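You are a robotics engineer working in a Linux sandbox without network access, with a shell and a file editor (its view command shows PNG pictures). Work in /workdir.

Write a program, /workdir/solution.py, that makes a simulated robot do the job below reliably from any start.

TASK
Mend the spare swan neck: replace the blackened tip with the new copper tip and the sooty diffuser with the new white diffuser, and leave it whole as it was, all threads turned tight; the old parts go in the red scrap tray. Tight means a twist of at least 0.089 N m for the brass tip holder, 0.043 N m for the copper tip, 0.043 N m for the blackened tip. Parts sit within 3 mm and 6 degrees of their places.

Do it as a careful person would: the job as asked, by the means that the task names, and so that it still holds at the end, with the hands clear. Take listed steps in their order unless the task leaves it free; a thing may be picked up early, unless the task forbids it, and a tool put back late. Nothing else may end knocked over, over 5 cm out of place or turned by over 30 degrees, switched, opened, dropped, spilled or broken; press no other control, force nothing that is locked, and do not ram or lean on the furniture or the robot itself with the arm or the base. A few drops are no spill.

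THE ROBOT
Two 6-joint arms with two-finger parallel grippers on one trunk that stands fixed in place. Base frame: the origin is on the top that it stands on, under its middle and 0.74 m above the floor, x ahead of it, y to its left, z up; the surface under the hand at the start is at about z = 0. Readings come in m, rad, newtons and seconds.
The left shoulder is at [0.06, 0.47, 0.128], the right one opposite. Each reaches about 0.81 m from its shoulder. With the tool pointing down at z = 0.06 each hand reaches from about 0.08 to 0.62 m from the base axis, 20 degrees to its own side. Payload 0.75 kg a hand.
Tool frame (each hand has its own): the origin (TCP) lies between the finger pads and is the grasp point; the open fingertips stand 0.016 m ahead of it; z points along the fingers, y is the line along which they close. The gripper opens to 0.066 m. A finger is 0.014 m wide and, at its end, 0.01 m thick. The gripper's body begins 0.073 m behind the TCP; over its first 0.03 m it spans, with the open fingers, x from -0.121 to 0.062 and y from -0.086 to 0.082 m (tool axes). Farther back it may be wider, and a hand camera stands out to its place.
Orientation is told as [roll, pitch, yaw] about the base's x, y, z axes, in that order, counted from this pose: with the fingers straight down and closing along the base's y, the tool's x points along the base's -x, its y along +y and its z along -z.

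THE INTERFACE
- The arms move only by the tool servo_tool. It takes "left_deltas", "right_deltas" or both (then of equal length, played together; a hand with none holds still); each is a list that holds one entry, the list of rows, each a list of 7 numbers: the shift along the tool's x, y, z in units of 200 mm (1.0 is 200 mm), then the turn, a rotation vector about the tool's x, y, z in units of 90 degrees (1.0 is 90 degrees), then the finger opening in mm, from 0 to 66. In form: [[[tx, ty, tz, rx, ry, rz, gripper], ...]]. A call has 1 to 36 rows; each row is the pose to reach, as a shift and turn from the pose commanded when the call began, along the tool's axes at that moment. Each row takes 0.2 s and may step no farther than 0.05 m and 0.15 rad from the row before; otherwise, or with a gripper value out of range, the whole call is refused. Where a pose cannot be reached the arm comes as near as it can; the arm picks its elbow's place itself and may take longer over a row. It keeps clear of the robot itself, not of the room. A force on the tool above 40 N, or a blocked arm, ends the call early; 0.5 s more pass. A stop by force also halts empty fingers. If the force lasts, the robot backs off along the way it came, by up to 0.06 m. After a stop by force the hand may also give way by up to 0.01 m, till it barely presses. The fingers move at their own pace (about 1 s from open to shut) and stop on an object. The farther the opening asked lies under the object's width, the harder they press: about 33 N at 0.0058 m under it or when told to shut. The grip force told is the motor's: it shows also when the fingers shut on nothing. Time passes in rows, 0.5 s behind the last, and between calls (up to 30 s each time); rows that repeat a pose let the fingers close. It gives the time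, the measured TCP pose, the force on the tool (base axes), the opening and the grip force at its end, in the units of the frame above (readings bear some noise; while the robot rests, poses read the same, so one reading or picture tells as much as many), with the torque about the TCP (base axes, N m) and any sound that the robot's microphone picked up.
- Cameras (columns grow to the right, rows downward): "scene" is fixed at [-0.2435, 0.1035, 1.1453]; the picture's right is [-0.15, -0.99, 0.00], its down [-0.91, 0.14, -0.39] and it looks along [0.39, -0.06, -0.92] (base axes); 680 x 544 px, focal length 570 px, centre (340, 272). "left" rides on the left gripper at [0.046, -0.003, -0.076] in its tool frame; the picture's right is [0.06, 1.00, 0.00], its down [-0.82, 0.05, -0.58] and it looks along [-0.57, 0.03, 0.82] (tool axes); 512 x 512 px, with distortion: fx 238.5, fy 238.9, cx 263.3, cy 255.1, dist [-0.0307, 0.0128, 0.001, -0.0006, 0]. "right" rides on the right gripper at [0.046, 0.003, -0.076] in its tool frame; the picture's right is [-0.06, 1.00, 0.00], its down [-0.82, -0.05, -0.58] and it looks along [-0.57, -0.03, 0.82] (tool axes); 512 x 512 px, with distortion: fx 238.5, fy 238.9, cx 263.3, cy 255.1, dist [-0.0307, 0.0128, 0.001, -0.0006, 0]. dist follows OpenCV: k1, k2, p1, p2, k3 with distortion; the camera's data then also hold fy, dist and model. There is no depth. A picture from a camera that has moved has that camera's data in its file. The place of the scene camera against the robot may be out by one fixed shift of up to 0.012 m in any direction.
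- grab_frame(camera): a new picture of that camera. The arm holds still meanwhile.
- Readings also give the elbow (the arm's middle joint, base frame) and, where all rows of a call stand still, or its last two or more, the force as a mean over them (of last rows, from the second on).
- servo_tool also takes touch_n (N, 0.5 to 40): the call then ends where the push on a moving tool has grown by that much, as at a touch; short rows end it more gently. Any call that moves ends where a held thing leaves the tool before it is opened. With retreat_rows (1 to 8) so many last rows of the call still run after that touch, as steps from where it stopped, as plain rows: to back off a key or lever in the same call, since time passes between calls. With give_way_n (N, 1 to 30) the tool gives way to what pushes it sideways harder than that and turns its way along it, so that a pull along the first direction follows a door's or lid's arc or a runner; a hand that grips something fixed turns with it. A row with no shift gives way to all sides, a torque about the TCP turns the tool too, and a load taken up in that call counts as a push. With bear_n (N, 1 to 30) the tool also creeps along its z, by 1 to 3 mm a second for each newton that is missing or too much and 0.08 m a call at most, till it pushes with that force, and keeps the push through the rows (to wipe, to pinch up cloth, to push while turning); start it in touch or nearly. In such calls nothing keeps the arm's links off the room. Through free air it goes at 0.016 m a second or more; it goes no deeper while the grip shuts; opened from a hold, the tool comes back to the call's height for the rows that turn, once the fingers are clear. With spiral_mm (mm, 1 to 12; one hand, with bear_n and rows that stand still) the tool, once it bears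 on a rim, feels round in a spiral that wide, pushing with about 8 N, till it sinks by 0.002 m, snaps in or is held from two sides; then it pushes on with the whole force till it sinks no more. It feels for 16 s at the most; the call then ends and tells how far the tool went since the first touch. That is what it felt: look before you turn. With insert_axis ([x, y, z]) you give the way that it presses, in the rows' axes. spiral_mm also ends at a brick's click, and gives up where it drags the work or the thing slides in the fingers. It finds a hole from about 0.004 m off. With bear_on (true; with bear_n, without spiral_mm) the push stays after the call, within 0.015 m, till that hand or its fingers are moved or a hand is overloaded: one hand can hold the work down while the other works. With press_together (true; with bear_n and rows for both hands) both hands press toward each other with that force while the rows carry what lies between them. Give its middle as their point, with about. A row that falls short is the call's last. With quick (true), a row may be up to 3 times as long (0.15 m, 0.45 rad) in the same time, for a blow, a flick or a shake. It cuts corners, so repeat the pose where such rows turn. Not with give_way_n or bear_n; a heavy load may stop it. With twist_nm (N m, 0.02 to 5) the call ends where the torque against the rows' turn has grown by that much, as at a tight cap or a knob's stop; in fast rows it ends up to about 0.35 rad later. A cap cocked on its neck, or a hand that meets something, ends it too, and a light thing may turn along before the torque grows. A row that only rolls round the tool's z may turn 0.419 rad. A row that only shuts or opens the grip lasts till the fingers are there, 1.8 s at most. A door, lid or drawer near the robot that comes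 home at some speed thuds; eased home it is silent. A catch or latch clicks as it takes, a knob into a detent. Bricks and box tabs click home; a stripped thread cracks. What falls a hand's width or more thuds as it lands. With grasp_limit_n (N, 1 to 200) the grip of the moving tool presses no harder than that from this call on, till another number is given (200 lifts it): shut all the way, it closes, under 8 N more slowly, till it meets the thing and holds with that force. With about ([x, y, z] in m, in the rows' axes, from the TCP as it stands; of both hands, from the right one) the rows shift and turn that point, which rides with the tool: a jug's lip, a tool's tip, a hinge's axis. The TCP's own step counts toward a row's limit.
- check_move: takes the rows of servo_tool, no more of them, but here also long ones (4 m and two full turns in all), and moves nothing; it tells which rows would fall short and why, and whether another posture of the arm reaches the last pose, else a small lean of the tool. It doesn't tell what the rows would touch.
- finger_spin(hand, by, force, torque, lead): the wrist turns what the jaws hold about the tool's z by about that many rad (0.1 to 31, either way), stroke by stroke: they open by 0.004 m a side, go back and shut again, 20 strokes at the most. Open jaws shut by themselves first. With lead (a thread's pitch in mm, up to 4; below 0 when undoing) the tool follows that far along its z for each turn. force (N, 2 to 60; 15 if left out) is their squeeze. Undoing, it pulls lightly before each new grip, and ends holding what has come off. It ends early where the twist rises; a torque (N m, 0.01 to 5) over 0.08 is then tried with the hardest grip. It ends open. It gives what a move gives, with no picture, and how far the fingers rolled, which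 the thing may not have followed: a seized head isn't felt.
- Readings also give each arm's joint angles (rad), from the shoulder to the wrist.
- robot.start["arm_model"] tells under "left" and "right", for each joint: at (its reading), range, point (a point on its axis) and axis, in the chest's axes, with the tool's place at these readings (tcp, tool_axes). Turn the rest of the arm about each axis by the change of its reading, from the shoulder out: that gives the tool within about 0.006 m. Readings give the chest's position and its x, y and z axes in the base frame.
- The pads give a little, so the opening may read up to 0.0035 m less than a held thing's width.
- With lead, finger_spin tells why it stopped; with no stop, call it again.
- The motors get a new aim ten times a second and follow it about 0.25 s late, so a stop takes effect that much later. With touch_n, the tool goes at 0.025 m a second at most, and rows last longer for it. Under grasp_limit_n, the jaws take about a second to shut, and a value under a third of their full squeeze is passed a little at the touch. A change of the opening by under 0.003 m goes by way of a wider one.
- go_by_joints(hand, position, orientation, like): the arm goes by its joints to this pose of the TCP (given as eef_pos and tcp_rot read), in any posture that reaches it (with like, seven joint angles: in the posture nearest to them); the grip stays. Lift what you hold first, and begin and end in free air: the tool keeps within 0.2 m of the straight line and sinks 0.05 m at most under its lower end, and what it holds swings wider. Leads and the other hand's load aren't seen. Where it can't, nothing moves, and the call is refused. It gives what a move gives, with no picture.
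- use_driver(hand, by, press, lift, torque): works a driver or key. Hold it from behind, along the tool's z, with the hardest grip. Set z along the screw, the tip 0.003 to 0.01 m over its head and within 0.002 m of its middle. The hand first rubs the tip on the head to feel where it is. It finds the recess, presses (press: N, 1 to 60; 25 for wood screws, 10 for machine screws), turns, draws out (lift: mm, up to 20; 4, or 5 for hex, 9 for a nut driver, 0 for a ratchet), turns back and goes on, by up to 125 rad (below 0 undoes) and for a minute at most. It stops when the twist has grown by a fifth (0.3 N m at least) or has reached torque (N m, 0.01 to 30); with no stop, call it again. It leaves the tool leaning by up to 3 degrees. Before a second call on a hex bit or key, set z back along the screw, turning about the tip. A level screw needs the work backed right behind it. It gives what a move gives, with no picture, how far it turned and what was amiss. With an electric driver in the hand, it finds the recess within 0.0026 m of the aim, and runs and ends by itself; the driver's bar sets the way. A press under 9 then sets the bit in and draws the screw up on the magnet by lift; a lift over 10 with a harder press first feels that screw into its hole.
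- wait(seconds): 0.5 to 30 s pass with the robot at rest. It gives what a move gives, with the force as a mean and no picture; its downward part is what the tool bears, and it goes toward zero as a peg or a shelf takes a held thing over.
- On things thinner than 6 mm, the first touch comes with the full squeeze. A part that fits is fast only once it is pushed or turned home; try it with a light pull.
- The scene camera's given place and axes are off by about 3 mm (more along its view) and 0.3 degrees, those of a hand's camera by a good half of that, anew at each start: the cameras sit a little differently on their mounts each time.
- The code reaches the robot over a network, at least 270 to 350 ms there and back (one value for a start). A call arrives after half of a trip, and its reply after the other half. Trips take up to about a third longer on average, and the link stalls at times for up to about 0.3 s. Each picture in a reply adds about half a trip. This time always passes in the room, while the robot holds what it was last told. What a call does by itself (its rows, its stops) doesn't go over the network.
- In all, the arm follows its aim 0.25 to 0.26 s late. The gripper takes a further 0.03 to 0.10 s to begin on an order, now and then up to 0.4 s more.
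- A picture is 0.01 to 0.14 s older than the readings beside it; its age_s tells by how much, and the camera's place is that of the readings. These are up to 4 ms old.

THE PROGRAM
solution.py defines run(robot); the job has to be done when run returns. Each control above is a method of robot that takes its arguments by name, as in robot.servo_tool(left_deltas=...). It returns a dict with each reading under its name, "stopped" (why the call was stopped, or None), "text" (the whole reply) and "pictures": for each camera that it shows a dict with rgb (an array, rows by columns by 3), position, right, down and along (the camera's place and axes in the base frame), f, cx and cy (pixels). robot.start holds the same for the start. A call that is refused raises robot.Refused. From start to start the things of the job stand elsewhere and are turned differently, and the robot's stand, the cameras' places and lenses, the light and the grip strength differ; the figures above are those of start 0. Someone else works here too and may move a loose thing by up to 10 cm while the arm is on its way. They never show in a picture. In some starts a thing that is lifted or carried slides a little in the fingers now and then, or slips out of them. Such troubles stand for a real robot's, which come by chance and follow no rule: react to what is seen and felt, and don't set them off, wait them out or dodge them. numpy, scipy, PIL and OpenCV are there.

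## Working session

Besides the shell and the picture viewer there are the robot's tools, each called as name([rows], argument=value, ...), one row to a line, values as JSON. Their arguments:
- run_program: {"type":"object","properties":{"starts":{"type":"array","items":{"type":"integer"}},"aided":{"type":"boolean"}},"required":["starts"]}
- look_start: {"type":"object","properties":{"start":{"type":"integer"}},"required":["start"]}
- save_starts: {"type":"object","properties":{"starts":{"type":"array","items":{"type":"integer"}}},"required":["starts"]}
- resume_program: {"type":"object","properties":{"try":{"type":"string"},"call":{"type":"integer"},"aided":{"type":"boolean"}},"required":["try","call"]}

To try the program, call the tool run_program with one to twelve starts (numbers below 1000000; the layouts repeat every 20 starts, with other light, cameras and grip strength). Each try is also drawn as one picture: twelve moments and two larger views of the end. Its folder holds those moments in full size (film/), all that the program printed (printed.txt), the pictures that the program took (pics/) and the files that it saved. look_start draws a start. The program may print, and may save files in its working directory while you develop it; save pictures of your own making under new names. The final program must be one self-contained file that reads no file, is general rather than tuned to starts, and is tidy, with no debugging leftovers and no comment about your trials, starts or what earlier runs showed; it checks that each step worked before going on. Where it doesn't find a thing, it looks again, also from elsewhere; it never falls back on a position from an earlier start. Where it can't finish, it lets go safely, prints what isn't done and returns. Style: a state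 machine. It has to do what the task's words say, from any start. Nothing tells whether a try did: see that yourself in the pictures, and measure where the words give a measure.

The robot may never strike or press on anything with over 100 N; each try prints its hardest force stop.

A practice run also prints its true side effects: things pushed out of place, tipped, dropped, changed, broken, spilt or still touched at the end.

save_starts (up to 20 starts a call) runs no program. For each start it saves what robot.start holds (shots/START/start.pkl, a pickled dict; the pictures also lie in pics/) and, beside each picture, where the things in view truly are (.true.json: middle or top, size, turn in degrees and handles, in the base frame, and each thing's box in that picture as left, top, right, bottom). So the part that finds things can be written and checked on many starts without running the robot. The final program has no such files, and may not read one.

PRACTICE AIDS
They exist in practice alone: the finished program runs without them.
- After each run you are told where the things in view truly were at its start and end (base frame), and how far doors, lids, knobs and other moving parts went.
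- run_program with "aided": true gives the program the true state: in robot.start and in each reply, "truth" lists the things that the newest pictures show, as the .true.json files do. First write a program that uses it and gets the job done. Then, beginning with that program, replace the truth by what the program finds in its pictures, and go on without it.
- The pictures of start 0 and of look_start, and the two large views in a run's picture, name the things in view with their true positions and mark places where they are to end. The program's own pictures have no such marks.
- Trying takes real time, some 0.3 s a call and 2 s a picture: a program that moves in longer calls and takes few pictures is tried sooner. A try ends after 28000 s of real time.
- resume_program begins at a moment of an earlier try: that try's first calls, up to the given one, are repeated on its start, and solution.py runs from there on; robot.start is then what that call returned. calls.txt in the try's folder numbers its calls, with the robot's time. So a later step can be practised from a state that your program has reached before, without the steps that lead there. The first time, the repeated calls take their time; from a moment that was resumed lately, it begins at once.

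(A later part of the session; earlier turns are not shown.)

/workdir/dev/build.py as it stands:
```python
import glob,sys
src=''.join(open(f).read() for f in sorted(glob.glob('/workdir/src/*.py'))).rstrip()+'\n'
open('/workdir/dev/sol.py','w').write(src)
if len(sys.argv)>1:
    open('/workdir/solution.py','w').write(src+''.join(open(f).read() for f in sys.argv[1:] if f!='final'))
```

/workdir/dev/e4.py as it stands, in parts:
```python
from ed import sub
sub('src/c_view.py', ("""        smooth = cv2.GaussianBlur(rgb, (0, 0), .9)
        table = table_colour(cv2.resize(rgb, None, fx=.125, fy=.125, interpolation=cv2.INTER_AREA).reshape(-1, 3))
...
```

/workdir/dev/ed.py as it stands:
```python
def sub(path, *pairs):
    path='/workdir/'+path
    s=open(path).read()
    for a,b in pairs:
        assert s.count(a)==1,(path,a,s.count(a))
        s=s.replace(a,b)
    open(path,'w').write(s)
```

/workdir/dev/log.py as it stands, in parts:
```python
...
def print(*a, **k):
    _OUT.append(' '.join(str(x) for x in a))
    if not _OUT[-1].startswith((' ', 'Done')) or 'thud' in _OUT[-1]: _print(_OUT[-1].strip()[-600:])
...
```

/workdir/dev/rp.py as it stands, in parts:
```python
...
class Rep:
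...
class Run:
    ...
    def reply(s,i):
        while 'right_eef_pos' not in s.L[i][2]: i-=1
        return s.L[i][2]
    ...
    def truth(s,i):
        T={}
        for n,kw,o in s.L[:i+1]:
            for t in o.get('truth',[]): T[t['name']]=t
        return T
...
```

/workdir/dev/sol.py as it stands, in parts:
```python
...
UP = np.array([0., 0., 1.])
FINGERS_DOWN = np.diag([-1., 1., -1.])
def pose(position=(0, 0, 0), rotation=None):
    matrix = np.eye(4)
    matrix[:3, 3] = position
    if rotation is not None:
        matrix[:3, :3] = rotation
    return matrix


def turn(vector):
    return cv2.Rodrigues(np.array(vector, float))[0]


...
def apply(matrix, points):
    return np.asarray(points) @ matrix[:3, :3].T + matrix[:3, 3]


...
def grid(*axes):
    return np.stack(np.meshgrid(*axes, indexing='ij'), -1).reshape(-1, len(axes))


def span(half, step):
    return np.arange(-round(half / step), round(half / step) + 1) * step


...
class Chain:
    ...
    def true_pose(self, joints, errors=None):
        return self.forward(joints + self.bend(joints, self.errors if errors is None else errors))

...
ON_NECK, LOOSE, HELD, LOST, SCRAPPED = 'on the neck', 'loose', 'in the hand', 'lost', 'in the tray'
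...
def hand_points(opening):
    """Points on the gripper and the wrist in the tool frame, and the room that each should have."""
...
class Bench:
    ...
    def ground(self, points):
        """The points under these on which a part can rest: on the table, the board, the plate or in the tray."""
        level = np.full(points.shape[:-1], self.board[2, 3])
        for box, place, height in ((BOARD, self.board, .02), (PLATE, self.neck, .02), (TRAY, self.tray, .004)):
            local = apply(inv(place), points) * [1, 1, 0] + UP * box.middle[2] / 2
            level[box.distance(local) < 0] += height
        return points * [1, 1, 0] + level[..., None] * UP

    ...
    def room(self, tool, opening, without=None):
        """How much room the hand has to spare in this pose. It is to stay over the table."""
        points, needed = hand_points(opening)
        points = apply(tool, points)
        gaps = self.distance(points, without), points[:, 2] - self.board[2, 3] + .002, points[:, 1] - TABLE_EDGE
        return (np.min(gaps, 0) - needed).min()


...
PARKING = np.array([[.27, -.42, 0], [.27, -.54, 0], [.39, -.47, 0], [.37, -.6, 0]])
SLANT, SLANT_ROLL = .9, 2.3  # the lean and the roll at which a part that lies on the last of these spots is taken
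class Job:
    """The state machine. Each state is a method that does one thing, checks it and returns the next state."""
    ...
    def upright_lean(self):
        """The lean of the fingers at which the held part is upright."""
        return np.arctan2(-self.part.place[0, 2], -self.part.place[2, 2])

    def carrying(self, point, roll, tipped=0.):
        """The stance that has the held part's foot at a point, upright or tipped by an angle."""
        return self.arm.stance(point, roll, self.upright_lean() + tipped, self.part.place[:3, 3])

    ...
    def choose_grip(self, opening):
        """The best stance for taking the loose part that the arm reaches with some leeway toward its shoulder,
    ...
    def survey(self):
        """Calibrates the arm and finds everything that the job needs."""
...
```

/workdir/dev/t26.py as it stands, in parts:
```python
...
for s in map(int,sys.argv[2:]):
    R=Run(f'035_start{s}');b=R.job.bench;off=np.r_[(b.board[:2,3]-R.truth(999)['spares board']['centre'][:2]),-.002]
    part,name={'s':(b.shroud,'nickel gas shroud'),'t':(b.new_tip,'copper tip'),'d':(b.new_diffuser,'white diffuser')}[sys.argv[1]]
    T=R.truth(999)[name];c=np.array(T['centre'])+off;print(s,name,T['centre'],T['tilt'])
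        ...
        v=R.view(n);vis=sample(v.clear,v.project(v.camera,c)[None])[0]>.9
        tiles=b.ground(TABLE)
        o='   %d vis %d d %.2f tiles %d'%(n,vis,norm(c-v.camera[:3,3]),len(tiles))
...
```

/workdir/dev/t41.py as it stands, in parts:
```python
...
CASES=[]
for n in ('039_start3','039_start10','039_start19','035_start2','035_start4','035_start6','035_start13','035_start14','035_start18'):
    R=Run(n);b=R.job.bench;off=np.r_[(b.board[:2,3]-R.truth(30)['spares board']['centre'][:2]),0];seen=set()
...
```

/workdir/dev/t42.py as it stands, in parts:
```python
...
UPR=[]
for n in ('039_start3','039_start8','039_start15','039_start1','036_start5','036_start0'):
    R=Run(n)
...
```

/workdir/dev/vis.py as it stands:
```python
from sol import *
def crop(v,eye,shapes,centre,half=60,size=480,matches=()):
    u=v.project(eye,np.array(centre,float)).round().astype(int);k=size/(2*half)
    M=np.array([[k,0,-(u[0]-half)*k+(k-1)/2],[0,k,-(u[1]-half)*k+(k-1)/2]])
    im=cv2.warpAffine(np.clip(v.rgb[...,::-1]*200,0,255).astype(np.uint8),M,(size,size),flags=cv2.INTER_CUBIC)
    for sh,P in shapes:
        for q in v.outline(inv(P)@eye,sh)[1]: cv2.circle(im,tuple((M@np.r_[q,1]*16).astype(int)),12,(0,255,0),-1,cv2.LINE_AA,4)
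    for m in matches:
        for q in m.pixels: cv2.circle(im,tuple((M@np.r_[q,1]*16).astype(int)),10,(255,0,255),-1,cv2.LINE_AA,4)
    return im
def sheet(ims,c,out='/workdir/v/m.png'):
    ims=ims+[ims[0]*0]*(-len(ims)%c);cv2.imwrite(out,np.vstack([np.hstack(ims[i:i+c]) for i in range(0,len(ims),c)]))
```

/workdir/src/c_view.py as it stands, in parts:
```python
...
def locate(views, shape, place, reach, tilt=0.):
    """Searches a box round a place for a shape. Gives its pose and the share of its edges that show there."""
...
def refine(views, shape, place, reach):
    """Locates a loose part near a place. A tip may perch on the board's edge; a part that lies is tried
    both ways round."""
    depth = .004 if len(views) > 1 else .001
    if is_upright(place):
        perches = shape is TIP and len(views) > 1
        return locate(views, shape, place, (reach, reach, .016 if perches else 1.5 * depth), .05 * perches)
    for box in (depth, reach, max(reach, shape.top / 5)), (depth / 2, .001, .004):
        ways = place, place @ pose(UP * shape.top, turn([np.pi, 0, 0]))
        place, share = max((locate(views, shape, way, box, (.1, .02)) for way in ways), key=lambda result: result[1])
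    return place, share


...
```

View /workdir/v/m.png

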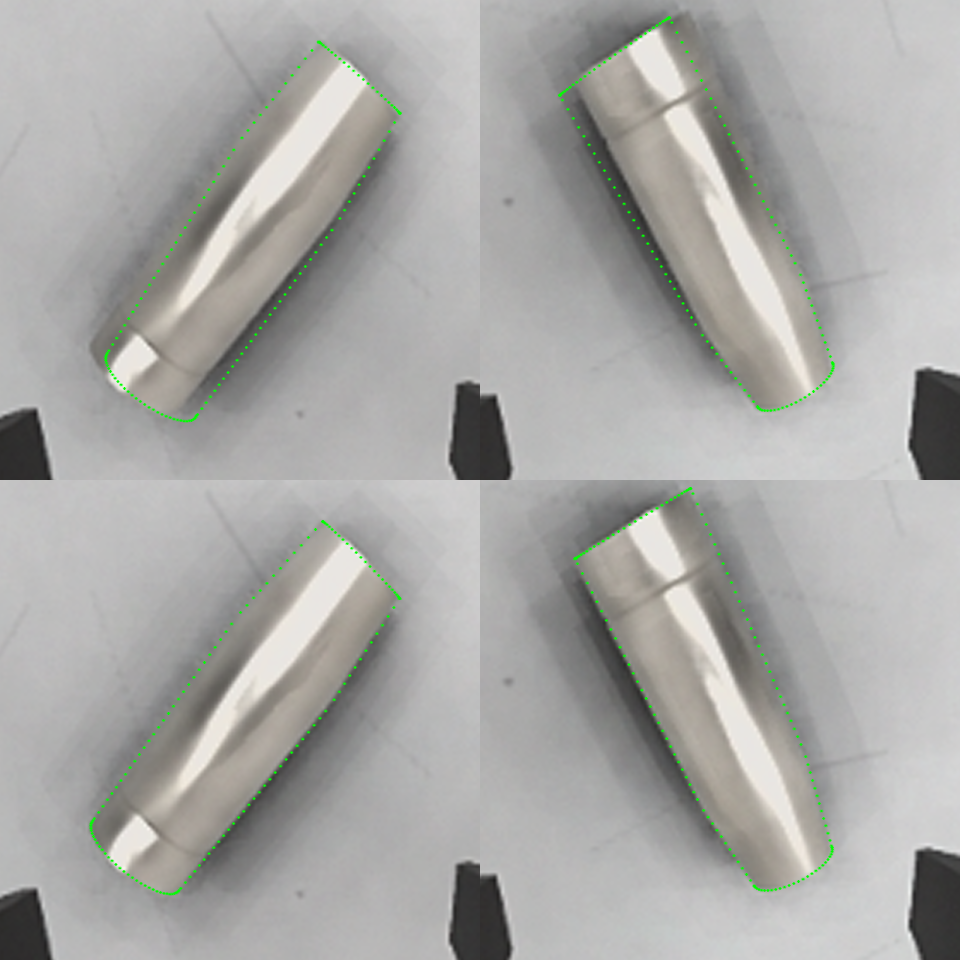

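```bash
cd /workdir/dev; cat > e5.py <<'E'
from ed import sub
sub('src/c_view.py', ('''    for box in (depth, reach, max(reach, shape.top / 5)), (depth / 2, .001, .004):
        ways = place, place @ pose(UP * shape.top, turn([np.pi, 0, 0]))
        place, share = max((locate(views, shape, way, box, (.1, .02)) for way in ways), key=lambda result: result[1])
''', '''    for box, swing in ((depth, reach, max(reach, shape.top / 5)), 0), ((depth / 2, .002, .004), .08):
        middle = place @ pose(UP * shape.top / 2)
        ways = [middle @ pose(rotation=turn([way + yaw, 0, 0])) @ pose(-UP * shape.top / 2)
                for way, yaw in grid([0, np.pi], span(swing, .08))]
        place, share = max((locate(views, shape, way, box, (.1, .02)) for way in ways), key=lambda result: result[1])
'''))
E
python3 e5.py; cd ..; python3 dev/build.py; cd dev; time python3 t41.py
```

```text
039_start3 nickel 53  | 0.95 vs 0.68 dir -91 off [ 0. -1. -3.] | 0.95 vs 0.68 dir -91 off [ 0. -1. -3.]
039_start3 nickel 80  | 0.85 vs 0.54 dir -90 off [-0. -3. -3.] | 0.85 vs 0.54 dir -90 off [-0. -3. -3.]
039_start3 nickel 689  | 0.87 vs 0.59 dir 90 off [-0. -1. -3.] | 0.87 vs 0.59 dir 90 off [-0. -1. -3.]
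039_start3 nickel 756  | 0.86 vs 0.44 dir -90 off [ 0. -1. -3.] | 0.86 vs 0.44 dir -90 off [ 0. -1. -3.]
039_start10 copper 389  | 0.86 vs 0.69 dir 91 off [ 4.  2. -2.] | 0.86 vs 0.69 dir 91 off [ 4.  2. -2.]
039_start10 copper 410  | 0.90 vs 0.69 dir 91 off [ 4.  3. -1.] | 0.90 vs 0.69 dir 91 off [ 4.  3. -1.]
039_start10 copper 430  | 0.89 vs 0.73 dir -89 off [ 4.  3. -0.] | 0.89 vs 0.73 dir -89 off [ 4.  3. -0.]
039_start10 copper 469  | 0.91 vs 0.66 dir -89 off [ 8.  3. -1.] | 0.91 vs 0.66 dir -89 off [ 8.  3. -1.]
039_start19 copper 52  | 0.88 vs 0.72 dir -90 off [-1.  1. -1.] | 0.88 vs 0.72 dir -90 off [-1.  1. -1.]
035_start4 copper 107  | 0.66 vs 0.56 dir 92 off [ 2.  1. -6.] | 0.66 vs 0.56 dir 92 off [ 2.  1. -6.]
035_start6 copper 72  | 0.93 vs 0.65 dir 91 off [ 2.  1. -1.] | 0.93 vs 0.65 dir 91 off [ 2.  1. -1.]
035_start13 nickel 116  | 0.92 vs 0.57 dir 92 off [7. 5. 0.] | 0.92 vs 0.57 dir 92 off [7. 5. 0.]
035_start14 nickel 104  | 0.91 vs 0.66 dir 89 off [ 3. -3. -3.] | 0.91 vs 0.66 dir 89 off [ 3. -3. -3.]
035_start18 nickel 92  | 0.96 vs 0.69 dir 91 off [-1.  1. -2.] | 0.96 vs 0.69 dir 91 off [-1.  1. -2.]
real	0m32.138s
user	0m28.607s
sys	0m4.251s
```

```bash
cd /workdir/dev; sed -i 's/b.ground(TABLE)/b.tiles()/' t26.py; (python3 t26.py d 2 4 6 13 14 18 > /tmp/d.txt 2>&1 &) ; cat > t46.py <<'E'
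from rp import *
for n in ('039_start1','039_start3','039_start8','039_start10','039_start15','039_start19','035_start2','035_start13'):
    R=Run(n);old=R.job.bench;j=Job(Rep(R.L));t=time.process_time()
    try: j.survey()
    except Exception as e: print(n,repr(e));continue
    b=j.bench;T=R.truth(40);off=b.board[:3,3]-T['spares board']['centre'];off[2]=0
    print(n,'neck',(b.neck-old.neck)[:3,3]*1e3,'board',(b.board-old.board)[:3,3]*1e3,'err',np.degrees(j.arm.chain.errors-R.job.arm.chain.errors)[:6],'dif',(b.new_diffuser.place[:3,3]-off-T['white diffuser']['centre'])*1e3,'tip',(b.new_tip.place[:3,3]-off-T['copper tip']['centre'])*1e3,'%.0fs'%(time.process_time()-t))
E
python3 t46.py; sleep 20; cat /tmp/d.txt | cut -c1-150
```

```text
039_start1 neck [2.66 3.77 0.09] board [-1.19  0.09  0.17] err [-0.    0.   -0.02  0.01  0.02 -0.01] dif [  0.06   0.33 -10.52] tip [ -1.72  -0.57 -17.61] 14s
039_start3 neck [0.5  3.06 0.03] board [ 0.   -0.01  0.04] err [-0.  0. -0.  0.  0. -0.] dif [ -0.67   0.23 -11.1 ] tip [ -0.91  -1.28 -17.93] 13s
039_start8 neck [0.95 2.51 0.  ] board [0.06 0.01 0.08] err [-0.  0. -0. -0.  0. -0.] dif [ -0.99   0.01 -11.53] tip [  1.65  -3.61 -18.12] 12s
039_start10 neck [-0.06  0.51  0.06] board [-0.04 -0.05  0.1 ] err [-0.   -0.   -0.    0.01  0.02 -0.  ] dif [ -0.48   0.11 -10.59] tip [ -0.35  -1.48 -32.23] 13s
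039_start15 neck [0.51 2.77 0.01] board [ 0.03 -0.08  0.09] err [-0.   -0.01  0.01 -0.01  0.01 -0.  ] dif [ -0.3    0.7  -10.23] tip [ -0.24  -0.39 -16.65] 14s
039_start19 neck [-0.07 -0.04  0.02] board [-0.05 -0.03  0.07] err [-0.    0.01 -0.01  0.01  0.02 -0.01] dif [ -0.05   0.47 -10.18] tip [ 2.39 14.66 -6.91] 18s
035_start2 AssertionError((7, 'servo_tool', 'grab_frame'))
035_start13 AssertionError((7, 'servo_tool', 'grab_frame'))
```

```bash
sleep 60; cat /tmp/d.txt | cut -c1-150; pgrep -fa t26
```

```text
2 white diffuser [0.345, -0.045, 0.01] 90
   90 vis 0 d 0.54 tiles 228 | 0.1s true 0.00 false 0.00 | 2.1s true 0.00 false 0.00
   92 vis 1 d 0.44 tiles 228 | 0.1s true 0.00 false 0.00 | 2.5s true 0.00 false 0.48
   94 vis 0 d 0.51 tiles 228 | 0.2s true 0.00 false 0.00 | 2.7s true 0.00 false 0.00
   97 vis 1 d 0.40 tiles 228 | 0.2s true 0.35 false 0.00 | 3.0s true 0.86 false 0.00 yaw 147
   99 vis 1 d 0.59 tiles 228 | 0.2s true 0.00 false 0.00 | 3.0s true 0.00 false 0.00
   102 vis 1 d 0.40 tiles 228 | 0.2s true 0.37 false 0.00 | 2.8s true 0.78 false 0.00 yaw 139
4 white diffuser [0.262, -0.436, 0.008] 0
   93 vis 1 d 0.33 tiles 228 | 0.2s true 0.84 false 0.00 | 3.1s true 0.61 false 0.00
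   95 vis 1 d 0.35 tiles 228 | 0.2s true 0.88 false 0.00 | 2.8s true 0.63 false 0.00
   97 vis 1 d 0.34 tiles 228 | 0.2s true 0.79 false 0.00 | 3.0s true 0.54 false 0.00
   100 vis 0 d 0.38 tiles 228 | 0.2s true 0.00 false 0.11 | 3.2s true 0.00 false 0.32
   102 vis 1 d 0.35 tiles 228 | 0.2s true 0.85 false 0.00 | 3.0s true 0.67 false 0.00
   105 vis 1 d 0.42 tiles 228 | 0.2s true 0.00 false 0.26 | 2.8s true 0.00 false 0.68
6 white diffuser [0.207, -0.328, 0.008] 180
   78 vis 1 d 0.35 tiles 228 | 0.2s true 0.84 false 0.00 | 2.9s true 0.62 false 0.00
   80 vis 1 d 0.33 tiles 228 | 0.2s true 0.95 false 0.37 | 2.9s true 0.51 false 0.00
   82 vis 0 d 0.37 tiles 228 | 0.2s true 0.00 false 0.00 | 2.7s true 0.00 false 0.00
   85 vis 1 d 0.34 tiles 228 | 0.2s true 0.84 false 0.29 | 3.1s true 0.46 false 0.00
   87 vis 0 d 0.41 tiles 228 | 0.2s true 0.00 false 0.00 | 3.0s true 0.00 false 0.00
   90 vis 1 d 0.36 tiles 228 | 0.2s true 0.87 false 0.39 | 2.9s true 0.55 false 0.35
13 white diffuser [0.274, -0.279, 0.008] 0
   102 vis 1 d 0.38 tiles 228 | 0.3s true 0.87 false 0.27 | 3.5s true 0.77 false 0.00
   104 vis 1 d 0.33 tiles 228 | 0.2s true 0.85 false 0.34 | 3.4s true 0.66 false 0.00
   106 vis 0 d 0.38 tiles 228 | 0.3s true 0.00 false 0.30 | 5.4s true 0.00 false 0.26
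   109 vis 1 d 0.33 tiles 228 | 0.5s true 0.84 false 0.10 | 4.4s true 0.54 false 0.00
   111 vis 1 d 0.42 tiles 228 | 0.3s true 0.00 false 0.51 | 4.5s true 0.00 false 0.60
   114 vis 1 d 0.35 tiles 228 | 0.3s true 0.82 false 0.23 | 4.6s true 0.64 false 0.00
14 white diffuser [0.228, -0.506, 0.008] 180
   90 vis 1 d 0.33 tiles 228 | 0.2s true 0.81 false 0.00 | 3.8s true 0.47 false 0.00
   92 vis 1 d 0.39 tiles 228 | 0.3s true 0.91 false 0.34 | 3.4s true 0.48 false 0.82
   94 vis 1 d 0.37 tiles 228 | 0.3s true 0.84 false 0.00 | 3.3s true 0.57 false 0.00
   97 vis 0 d 0.43 tiles 228 | 0.3s true 0.00 false 0.54 | 3.2s true 0.00 false 0.71
   99 vis 1 d 0.35 tiles 228 | 0.3s true 0.83 false 0.00 | 3.2s true 0.65 false 0.00
   102 vis 1 d 0.46 tiles 228 | 0.3s true 0.00 false 0.43 | 3.0s true 0.00 false 0.70
18 white diffuser [0.158, -0.252, 0.028] 0
   78 vis 1 d 0.38 tiles 228 | 0.2s true 0.85 false 0.00 | 3.1s true 0.64 false 0.00
   80 vis 1 d 0.32 tiles 228 | 0.2s true 0.83 false 0.35 | 3.1s true 0.68 false 0.48
   82 vis 0 d 0.42 tiles 228 | 0.3s true 0.00 false 0.00 | 2.7s true 0.00 false 0.00
   85 vis 1 d 0.32 tiles 228 | 0.3s true 0.79 false 0.44 | 3.5s true 0.55 false 0.00
   87 vis 0 d 0.46 tiles 228 | 0.3s true 0.00 false 0.00 | 3.4s true 0.00 false 0.11
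   90 vis 1 d 0.32 tiles 228 | 0.3s true 0.81 false 0.33 | 3.6s true 0.47 false 0.00
```

```bash
cd /workdir/dev; cat > t47.py <<'E'
from rp import *
for run in ('039_start3','039_start10','039_start8'):
  R=Run(run);j=R.job;b=j.bench;a=j.arm;j.surveyed=True;a.reply=R.reply(40);a.reaches=lambda *a:True
  b.new_diffuser.place=b.board@pose([0,0,.02]);b.new_tip.place=pose([.1,-.37,-.002])
  for part in (b.shroud,b.new_tip,b.holder,b.new_diffuser):
    j.part=part;j.goal=j.mount;old=part.site,part.place
    for sg in (1,-1):
        part.site=HELD;rot=turn([0,sg*np.pi/2,0])@FINGERS_DOWN;part.place=pose([0,0,.003]-rot[:,2]*part.shape.top/2,rot)
        tipped=-np.sign(j.upright_lean())*np.pi/2;roll=SLANT_ROLL-np.pi*(tipped<0);spot=b.ground(PARKING)[-1]+UP*part.shape.radius
        q=j.carrying(spot,roll,tipped);T=a.chain.true_pose(q);P=T@part.place;r0=b.room(T,part.width+.02,part)
        part.site,part.place=LOOSE,P;j.grips=[]
        try: g,h=j.choose_grip(part.width+.016);G=a.chain.true_pose(g);print(run,part.name,sg,'lay',q,'%.0f'%(r0*1e3),P[:3,2],'grip',g,G[:3,2],'%.1f'%(1e3*b.room(G,part.width+.016,part)),'miny %.3f'%apply(G,hand_points(.04)[0])[:,1].min())
        except Trouble as e: print(part.name,P[:3,3],e)
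    part.site,part.place=old
E
python3 t47.py
```

```text
039_start3 shroud 1 lay [-0.31  0.25  2.01  0.01  0.85 -0.72] 1 [ 0.9   0.43 -0.  ] grip [-0.09  0.75  1.43 -0.41  1.74  2.73] [-0.71 -0.34 -0.62] 2.1 miny -0.665
039_start3 shroud -1 lay [-0.31  0.25  2.01  0.01  0.84  2.42] 1 [ 0.9   0.43 -0.  ] grip [-0.09  0.75  1.43 -0.41  1.74  2.73] [-0.71 -0.34 -0.62] 2.1 miny -0.665
039_start3 copper tip 1 lay [-0.36  0.22  2.09  0.01  0.79 -0.78] -8 [ 0.9   0.43 -0.  ] grip [-0.11  0.69  1.53 -0.42  1.68  2.74] [-0.71 -0.34 -0.62] 2.1 miny -0.674
039_start3 copper tip -1 lay [-0.37  0.22  2.1   0.01  0.79  2.36] -8 [ 0.9   0.43 -0.  ] grip [-0.11  0.69  1.53 -0.42  1.68  2.74] [-0.71 -0.34 -0.62] 2.1 miny -0.674
039_start3 tip holder 1 lay [-0.37  0.21  2.1   0.01  0.8  -0.78] -5 [ 0.9   0.43 -0.  ] grip [-0.11  0.69  1.53 -0.42  1.68  2.74] [-0.71 -0.34 -0.62] 2.1 miny -0.674
039_start3 tip holder -1 lay [-0.37  0.21  2.1   0.01  0.8   2.36] -5 [ 0.9   0.43 -0.  ] grip [-0.11  0.69  1.53 -0.42  1.68  2.74] [-0.71 -0.34 -0.62] 2.1 miny -0.674
039_start3 white diffuser 1 lay [-0.38  0.19  2.11  0.01  0.8  -0.79] -3 [ 0.9   0.43 -0.  ] grip [-0.11  0.69  1.53 -0.42  1.68  2.74] [-0.71 -0.34 -0.62] 2.1 miny -0.674
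039_start3 white diffuser -1 lay [-0.38  0.19  2.11  0.01  0.8   2.35] -3 [ 0.9   0.43 -0.  ] grip [-0.11  0.69  1.53 -0.42  1.68  2.74] [-0.71 -0.34 -0.62] 2.1 miny -0.674
039_start10 shroud 1 lay [-0.31  0.25  2.01 -0.06  0.87 -0.77] 1 [ 0.9   0.43 -0.  ] grip [-0.09  0.75  1.43 -0.48  1.76  2.69] [-0.71 -0.34 -0.62] 2.1 miny -0.665
039_start10 shroud -1 lay [-0.31  0.25  2.01 -0.06  0.87  2.37] 1 [ 0.9   0.43 -0.  ] grip [-0.09  0.75  1.43 -0.48  1.76  2.69] [-0.71 -0.34 -0.62] 2.1 miny -0.665
039_start10 copper tip 1 lay [-0.36  0.22  2.1  -0.06  0.81 -0.82] -8 [ 0.9   0.43 -0.  ] grip [-0.11  0.7   1.53 -0.49  1.71  2.69] [-0.71 -0.34 -0.62] 2.1 miny -0.674
039_start10 copper tip -1 lay [-0.37  0.22  2.1  -0.06  0.81  2.32] -8 [ 0.9   0.43 -0.  ] grip [-0.11  0.7   1.53 -0.49  1.71  2.69] [-0.71 -0.34 -0.62] 2.1 miny -0.674
039_start10 tip holder 1 lay [-0.37  0.21  2.1  -0.06  0.82 -0.82] -5 [ 0.9   0.43 -0.  ] grip [-0.11  0.7   1.53 -0.49  1.71  2.69] [-0.71 -0.34 -0.62] 2.1 miny -0.674
039_start10 tip holder -1 lay [-0.37  0.21  2.1  -0.06  0.82  2.32] -5 [ 0.9   0.43 -0.  ] grip [-0.11  0.7   1.53 -0.49  1.71  2.69] [-0.71 -0.34 -0.62] 2.1 miny -0.674
039_start10 white diffuser 1 lay [-0.38  0.2   2.11 -0.06  0.82 -0.83] -3 [ 0.9   0.43 -0.  ] grip [-0.11  0.7   1.53 -0.49  1.71  2.69] [-0.71 -0.34 -0.62] 2.1 miny -0.674
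039_start10 white diffuser -1 lay [-0.38  0.2   2.11 -0.06  0.82  2.31] -3 [ 0.9   0.43 -0.  ] grip [-0.11  0.7   1.53 -0.49  1.71  2.69] [-0.71 -0.34 -0.62] 2.1 miny -0.674
039_start8 shroud 1 lay [-0.31  0.26  2.01 -0.07  0.88 -0.74] 1 [ 0.9   0.43 -0.  ] grip [-0.08  0.76  1.42 -0.49  1.77  2.72] [-0.71 -0.34 -0.62] 2.1 miny -0.665
039_start8 shroud -1 lay [-0.31  0.26  2.01 -0.07  0.88  2.4 ] 1 [ 0.9   0.43 -0.  ] grip [-0.08  0.76  1.42 -0.49  1.77  2.72] [-0.71 -0.34 -0.62] 2.1 miny -0.665
039_start8 copper tip 1 lay [-0.36  0.23  2.09 -0.07  0.82 -0.79] -8 [ 0.9   0.43 -0.  ] grip [-0.11  0.7   1.53 -0.5   1.72  2.72] [-0.71 -0.34 -0.62] 2.1 miny -0.674
039_start8 copper tip -1 lay [-0.36  0.23  2.09 -0.07  0.82  2.35] -8 [ 0.9   0.43 -0.  ] grip [-0.11  0.7   1.53 -0.5   1.72  2.72] [-0.71 -0.34 -0.62] 2.1 miny -0.674
039_start8 tip holder 1 lay [-0.37  0.22  2.1  -0.07  0.83 -0.8 ] -5 [ 0.9   0.43 -0.  ] grip [-0.11  0.7   1.53 -0.5   1.72  2.72] [-0.71 -0.34 -0.62] 2.1 miny -0.674
039_start8 tip holder -1 lay [-0.37  0.22  2.1  -0.07  0.83  2.34] -5 [ 0.9   0.43 -0.  ] grip [-0.11  0.7   1.53 -0.5   1.72  2.72] [-0.71 -0.34 -0.62] 2.1 miny -0.674
039_start8 white diffuser 1 lay [-0.38  0.2   2.11 -0.07  0.83 -0.81] -3 [ 0.9   0.43 -0.  ] grip [-0.11  0.7   1.53 -0.5   1.72  2.72] [-0.71 -0.34 -0.62] 2.1 miny -0.674
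039_start8 white diffuser -1 lay [-0.38  0.2   2.11 -0.07  0.83  2.33] -3 [ 0.9   0.43 -0.  ] grip [-0.11  0.7   1.53 -0.5   1.72  2.72] [-0.71 -0.34 -0.62] 2.1 miny -0.674
```

```bash
cd /workdir; python3 dev/build.py dev/log.py; python3 -c "import ast;ast.parse(open('solution.py').read())"
```

```text
(no output)
```

run_program(starts=[3,19,10,12,16,17], aided=true)

```text
start 3: the program ran to its end; ended at 1216 s after 588 calls; force stops 0; side effects: none; picture: runs/040_start3/film.png
truly, at the start (base frame, m): swan neck holder middle [0.18, -0.064, 0.075], turned -144.0 degrees; white diffuser middle [0.109, -0.234, 0.028], turned -106.0 degrees; copper tip middle [0.13, -0.366, 0.015], turned -117.0 degrees; nickel gas shroud middle [0.159, -0.079, 0.154], turned -144.0 degrees; blackened tip middle [0.159, -0.079, 0.179], turned -144.0 degrees; red scrap tray top [0.157, 0.155, 0.004], turned -104.0 degrees; spares board middle [0.101, -0.261, 0.013], turned -106.0 degrees; neck leaflet middle [0.447, -0.086, 0.133], turned -91.0 degrees
truly, at the end (base frame, m): swan neck holder middle [0.179, -0.066, 0.075], turned -142.0 degrees; nickel gas shroud middle [0.158, -0.082, 0.154], turned -146.0 degrees; blackened tip middle [0.161, 0.171, 0.009], turned 170.0 degrees; sooty diffuser middle [0.153, 0.141, 0.012], turned -141.0 degrees; red scrap tray top [0.157, 0.159, 0.004], turned -104.0 degrees; spares board middle [0.101, -0.261, 0.013], turned -106.0 degrees; neck leaflet middle [0.447, -0.086, 0.133], turned -91.0 degrees
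cpu 58 calls 589 pics 95

start 19: the program ran to its end; ended at 1261 s after 570 calls; force stops 0; side effects: none; picture: runs/040_start19/film.png
truly, at the start (base frame, m): swan neck holder middle [0.192, -0.068, 0.075], turned -113.0 degrees; white diffuser middle [0.091, -0.254, 0.028], turned -69.0 degrees; copper tip middle [0.071, -0.324, 0.029], turned -24.0 degrees; nickel gas shroud middle [0.181, -0.093, 0.154], turned -113.0 degrees; blackened tip middle [0.181, -0.093, 0.179], turned -113.0 degrees; red scrap tray top [0.165, 0.156, 0.004], turned -118.0 degrees; spares board middle [0.101, -0.28, 0.013], turned -69.0 degrees; neck leaflet middle [0.463, -0.086, 0.133], turned -100.0 degrees
truly, at the end (base frame, m): swan neck holder middle [0.191, -0.071, 0.075], turned -113.0 degrees; copper tip middle [0.181, -0.095, 0.179], turned 123.0 degrees; nickel gas shroud middle [0.181, -0.095, 0.154], turned -147.0 degrees; blackened tip middle [0.172, 0.165, 0.009], turned -11.0 degrees; sooty diffuser middle [0.156, 0.149, 0.012], turned -112.0 degrees; red scrap tray top [0.165, 0.16, 0.004], turned -118.0 degrees; spares board middle [0.101, -0.28, 0.013], turned -69.0 degrees; neck leaflet middle [0.463, -0.086, 0.133], turned -100.0 degrees
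[525] heard: thud
mount: the part has slipped out of the fingers
cpu 58 calls 571 pics 102

start 10: the program ran to its end; ended at 1200 s after 547 calls; force stops 0; side effects: none; picture: runs/040_start10/film.png
truly, at the start (base frame, m): swan neck holder middle [0.209, -0.039, 0.075], turned -86.0 degrees; white diffuser middle [0.112, -0.216, 0.028], turned -86.0 degrees; nickel gas shroud middle [0.211, -0.066, 0.154], turned -86.0 degrees; red scrap tray top [0.105, 0.138, 0.004], turned -103.0 degrees; neck leaflet middle [0.433, -0.071, 0.133], turned -97.0 degrees; spares board middle [0.114, -0.244, 0.013], turned -86.0 degrees
truly, at the end (base frame, m): swan neck holder middle [0.209, -0.04, 0.075], turned -87.0 degrees; nickel gas shroud middle [0.211, -0.066, 0.154], turned -87.0 degrees; blackened tip middle [0.107, 0.15, 0.009], turned -6.0 degrees; sooty diffuser middle [0.101, 0.126, 0.012], turned -72.0 degrees; red scrap tray top [0.105, 0.142, 0.004], turned -103.0 degrees; spares board middle [0.116, -0.243, 0.013], turned -85.0 degrees; neck leaflet middle [0.433, -0.071, 0.133], turned -97.0 degrees
cpu 51 calls 548 pics 95

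start 12: the program ran to its end; ended at 1157 s after 528 calls; force stops 0; side effects: none; picture: runs/040_start12/film.png
truly, at the start (base frame, m): swan neck holder middle [0.24, -0.063, 0.075], turned -109.0 degrees; white diffuser middle [0.127, -0.223, 0.028], turned -86.0 degrees; copper tip middle [0.114, -0.117, 0.015], turned -30.0 degrees; nickel gas shroud middle [0.231, -0.088, 0.154], turned -109.0 degrees; blackened tip middle [0.231, -0.088, 0.179], turned -109.0 degrees; red scrap tray top [0.107, 0.136, 0.004], turned -91.0 degrees; spares board middle [0.128, -0.251, 0.013], turned -86.0 degrees; neck leaflet middle [0.458, -0.093, 0.133], turned -93.0 degrees
truly, at the end (base frame, m): swan neck holder middle [0.239, -0.065, 0.075], turned -109.0 degrees; nickel gas shroud middle [0.231, -0.09, 0.154], turned -109.0 degrees; blackened tip middle [0.107, 0.149, 0.009], turned 174.0 degrees; sooty diffuser middle [0.108, 0.121, 0.012], turned -89.0 degrees; red scrap tray top [0.107, 0.139, 0.004], turned -91.0 degrees; spares board middle [0.128, -0.251, 0.013], turned -86.0 degrees; neck leaflet middle [0.458, -0.093, 0.133], turned -93.0 degrees
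lift: the blackened tip has stayed behind
cpu 47 calls 529 pics 94

start 16: the program ran to its end; ended at 1121 s after 511 calls; force stops 0; side effects: none; picture: runs/040_start16/film.png
truly, at the start (base frame, m): swan neck holder middle [0.192, -0.062, 0.075], turned -99.0 degrees; white diffuser middle [0.121, -0.214, 0.028], turned -108.0 degrees; copper tip middle [0.156, -0.348, 0.015], turned -123.0 degrees; nickel gas shroud middle [0.188, -0.088, 0.154], turned -99.0 degrees; red scrap tray top [0.146, 0.14, 0.004], turned -101.0 degrees; spares board middle [0.112, -0.241, 0.013], turned -108.0 degrees
truly, at the end (base frame, m): swan neck holder middle [0.192, -0.064, 0.075], turned -99.0 degrees; nickel gas shroud middle [0.188, -0.089, 0.154], turned -95.0 degrees; blackened tip middle [0.147, 0.151, 0.009], turned -10.0 degrees; sooty diffuser middle [0.144, 0.126, 0.012], turned -85.0 degrees; red scrap tray top [0.147, 0.142, 0.004], turned -101.0 degrees; spares board middle [0.112, -0.241, 0.013], turned -108.0 degrees; neck leaflet middle [0.426, -0.045, 0.133], turned -81.0 degrees
cpu 45 calls 512 pics 89

start 17: the program ran to its end; ended at 980 s after 537 calls; force stops 0; side effects: none; picture: runs/040_start17/film.png
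truly, at the start (base frame, m): swan neck holder middle [0.203, -0.057, 0.075], turned -40.0 degrees; white diffuser middle [0.104, -0.238, 0.028], turned -89.0 degrees; copper tip middle [0.207, -0.204, 0.015], turned 79.0 degrees; nickel gas shroud middle [0.223, -0.074, 0.154], turned -40.0 degrees; blackened tip middle [0.223, -0.074, 0.179], turned -40.0 degrees; red scrap tray top [0.168, 0.143, 0.004], turned -87.0 degrees; spares board middle [0.105, -0.266, 0.013], turned -89.0 degrees; neck leaflet middle [0.449, -0.04, 0.133], turned -81.0 degrees
truly, at the end (base frame, m): swan neck holder middle [0.203, -0.057, 0.075], turned -40.0 degrees; white diffuser middle [0.104, -0.238, 0.028], turned -89.0 degrees; brass tip holder middle [0.223, -0.074, 0.157], turned -40.0 degrees; copper tip middle [0.207, -0.204, 0.015], turned 79.0 degrees; nickel gas shroud middle [0.399, -0.577, 0.014], turned 115.0 degrees; blackened tip middle [0.223, -0.074, 0.179], turned -40.0 degrees; sooty diffuser middle [0.223, -0.074, 0.136], turned -40.0 degrees; red scrap tray top [0.168, 0.143, 0.004], turned -87.0 degrees; spares board middle [0.105, -0.266, 0.013], turned -89.0 degrees; neck leaflet middle [0.449, -0.04, 0.133], turned -81.0 degrees
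[38] heard: thud
park: the part has slipped out of the fingers
park: the part has slipped out of the fingers
lift: the part has slipped out of the fingers
Not done: take the shroud off; tighten the holder, so that it stays when the tip is undone; scrap the blackened tip; take the holder off; scrap the sooty diffuser; fit the white diffuser; screw the holder on; screw the copper tip in; push the shroud on
cpu 81 calls 538 pics 80
```

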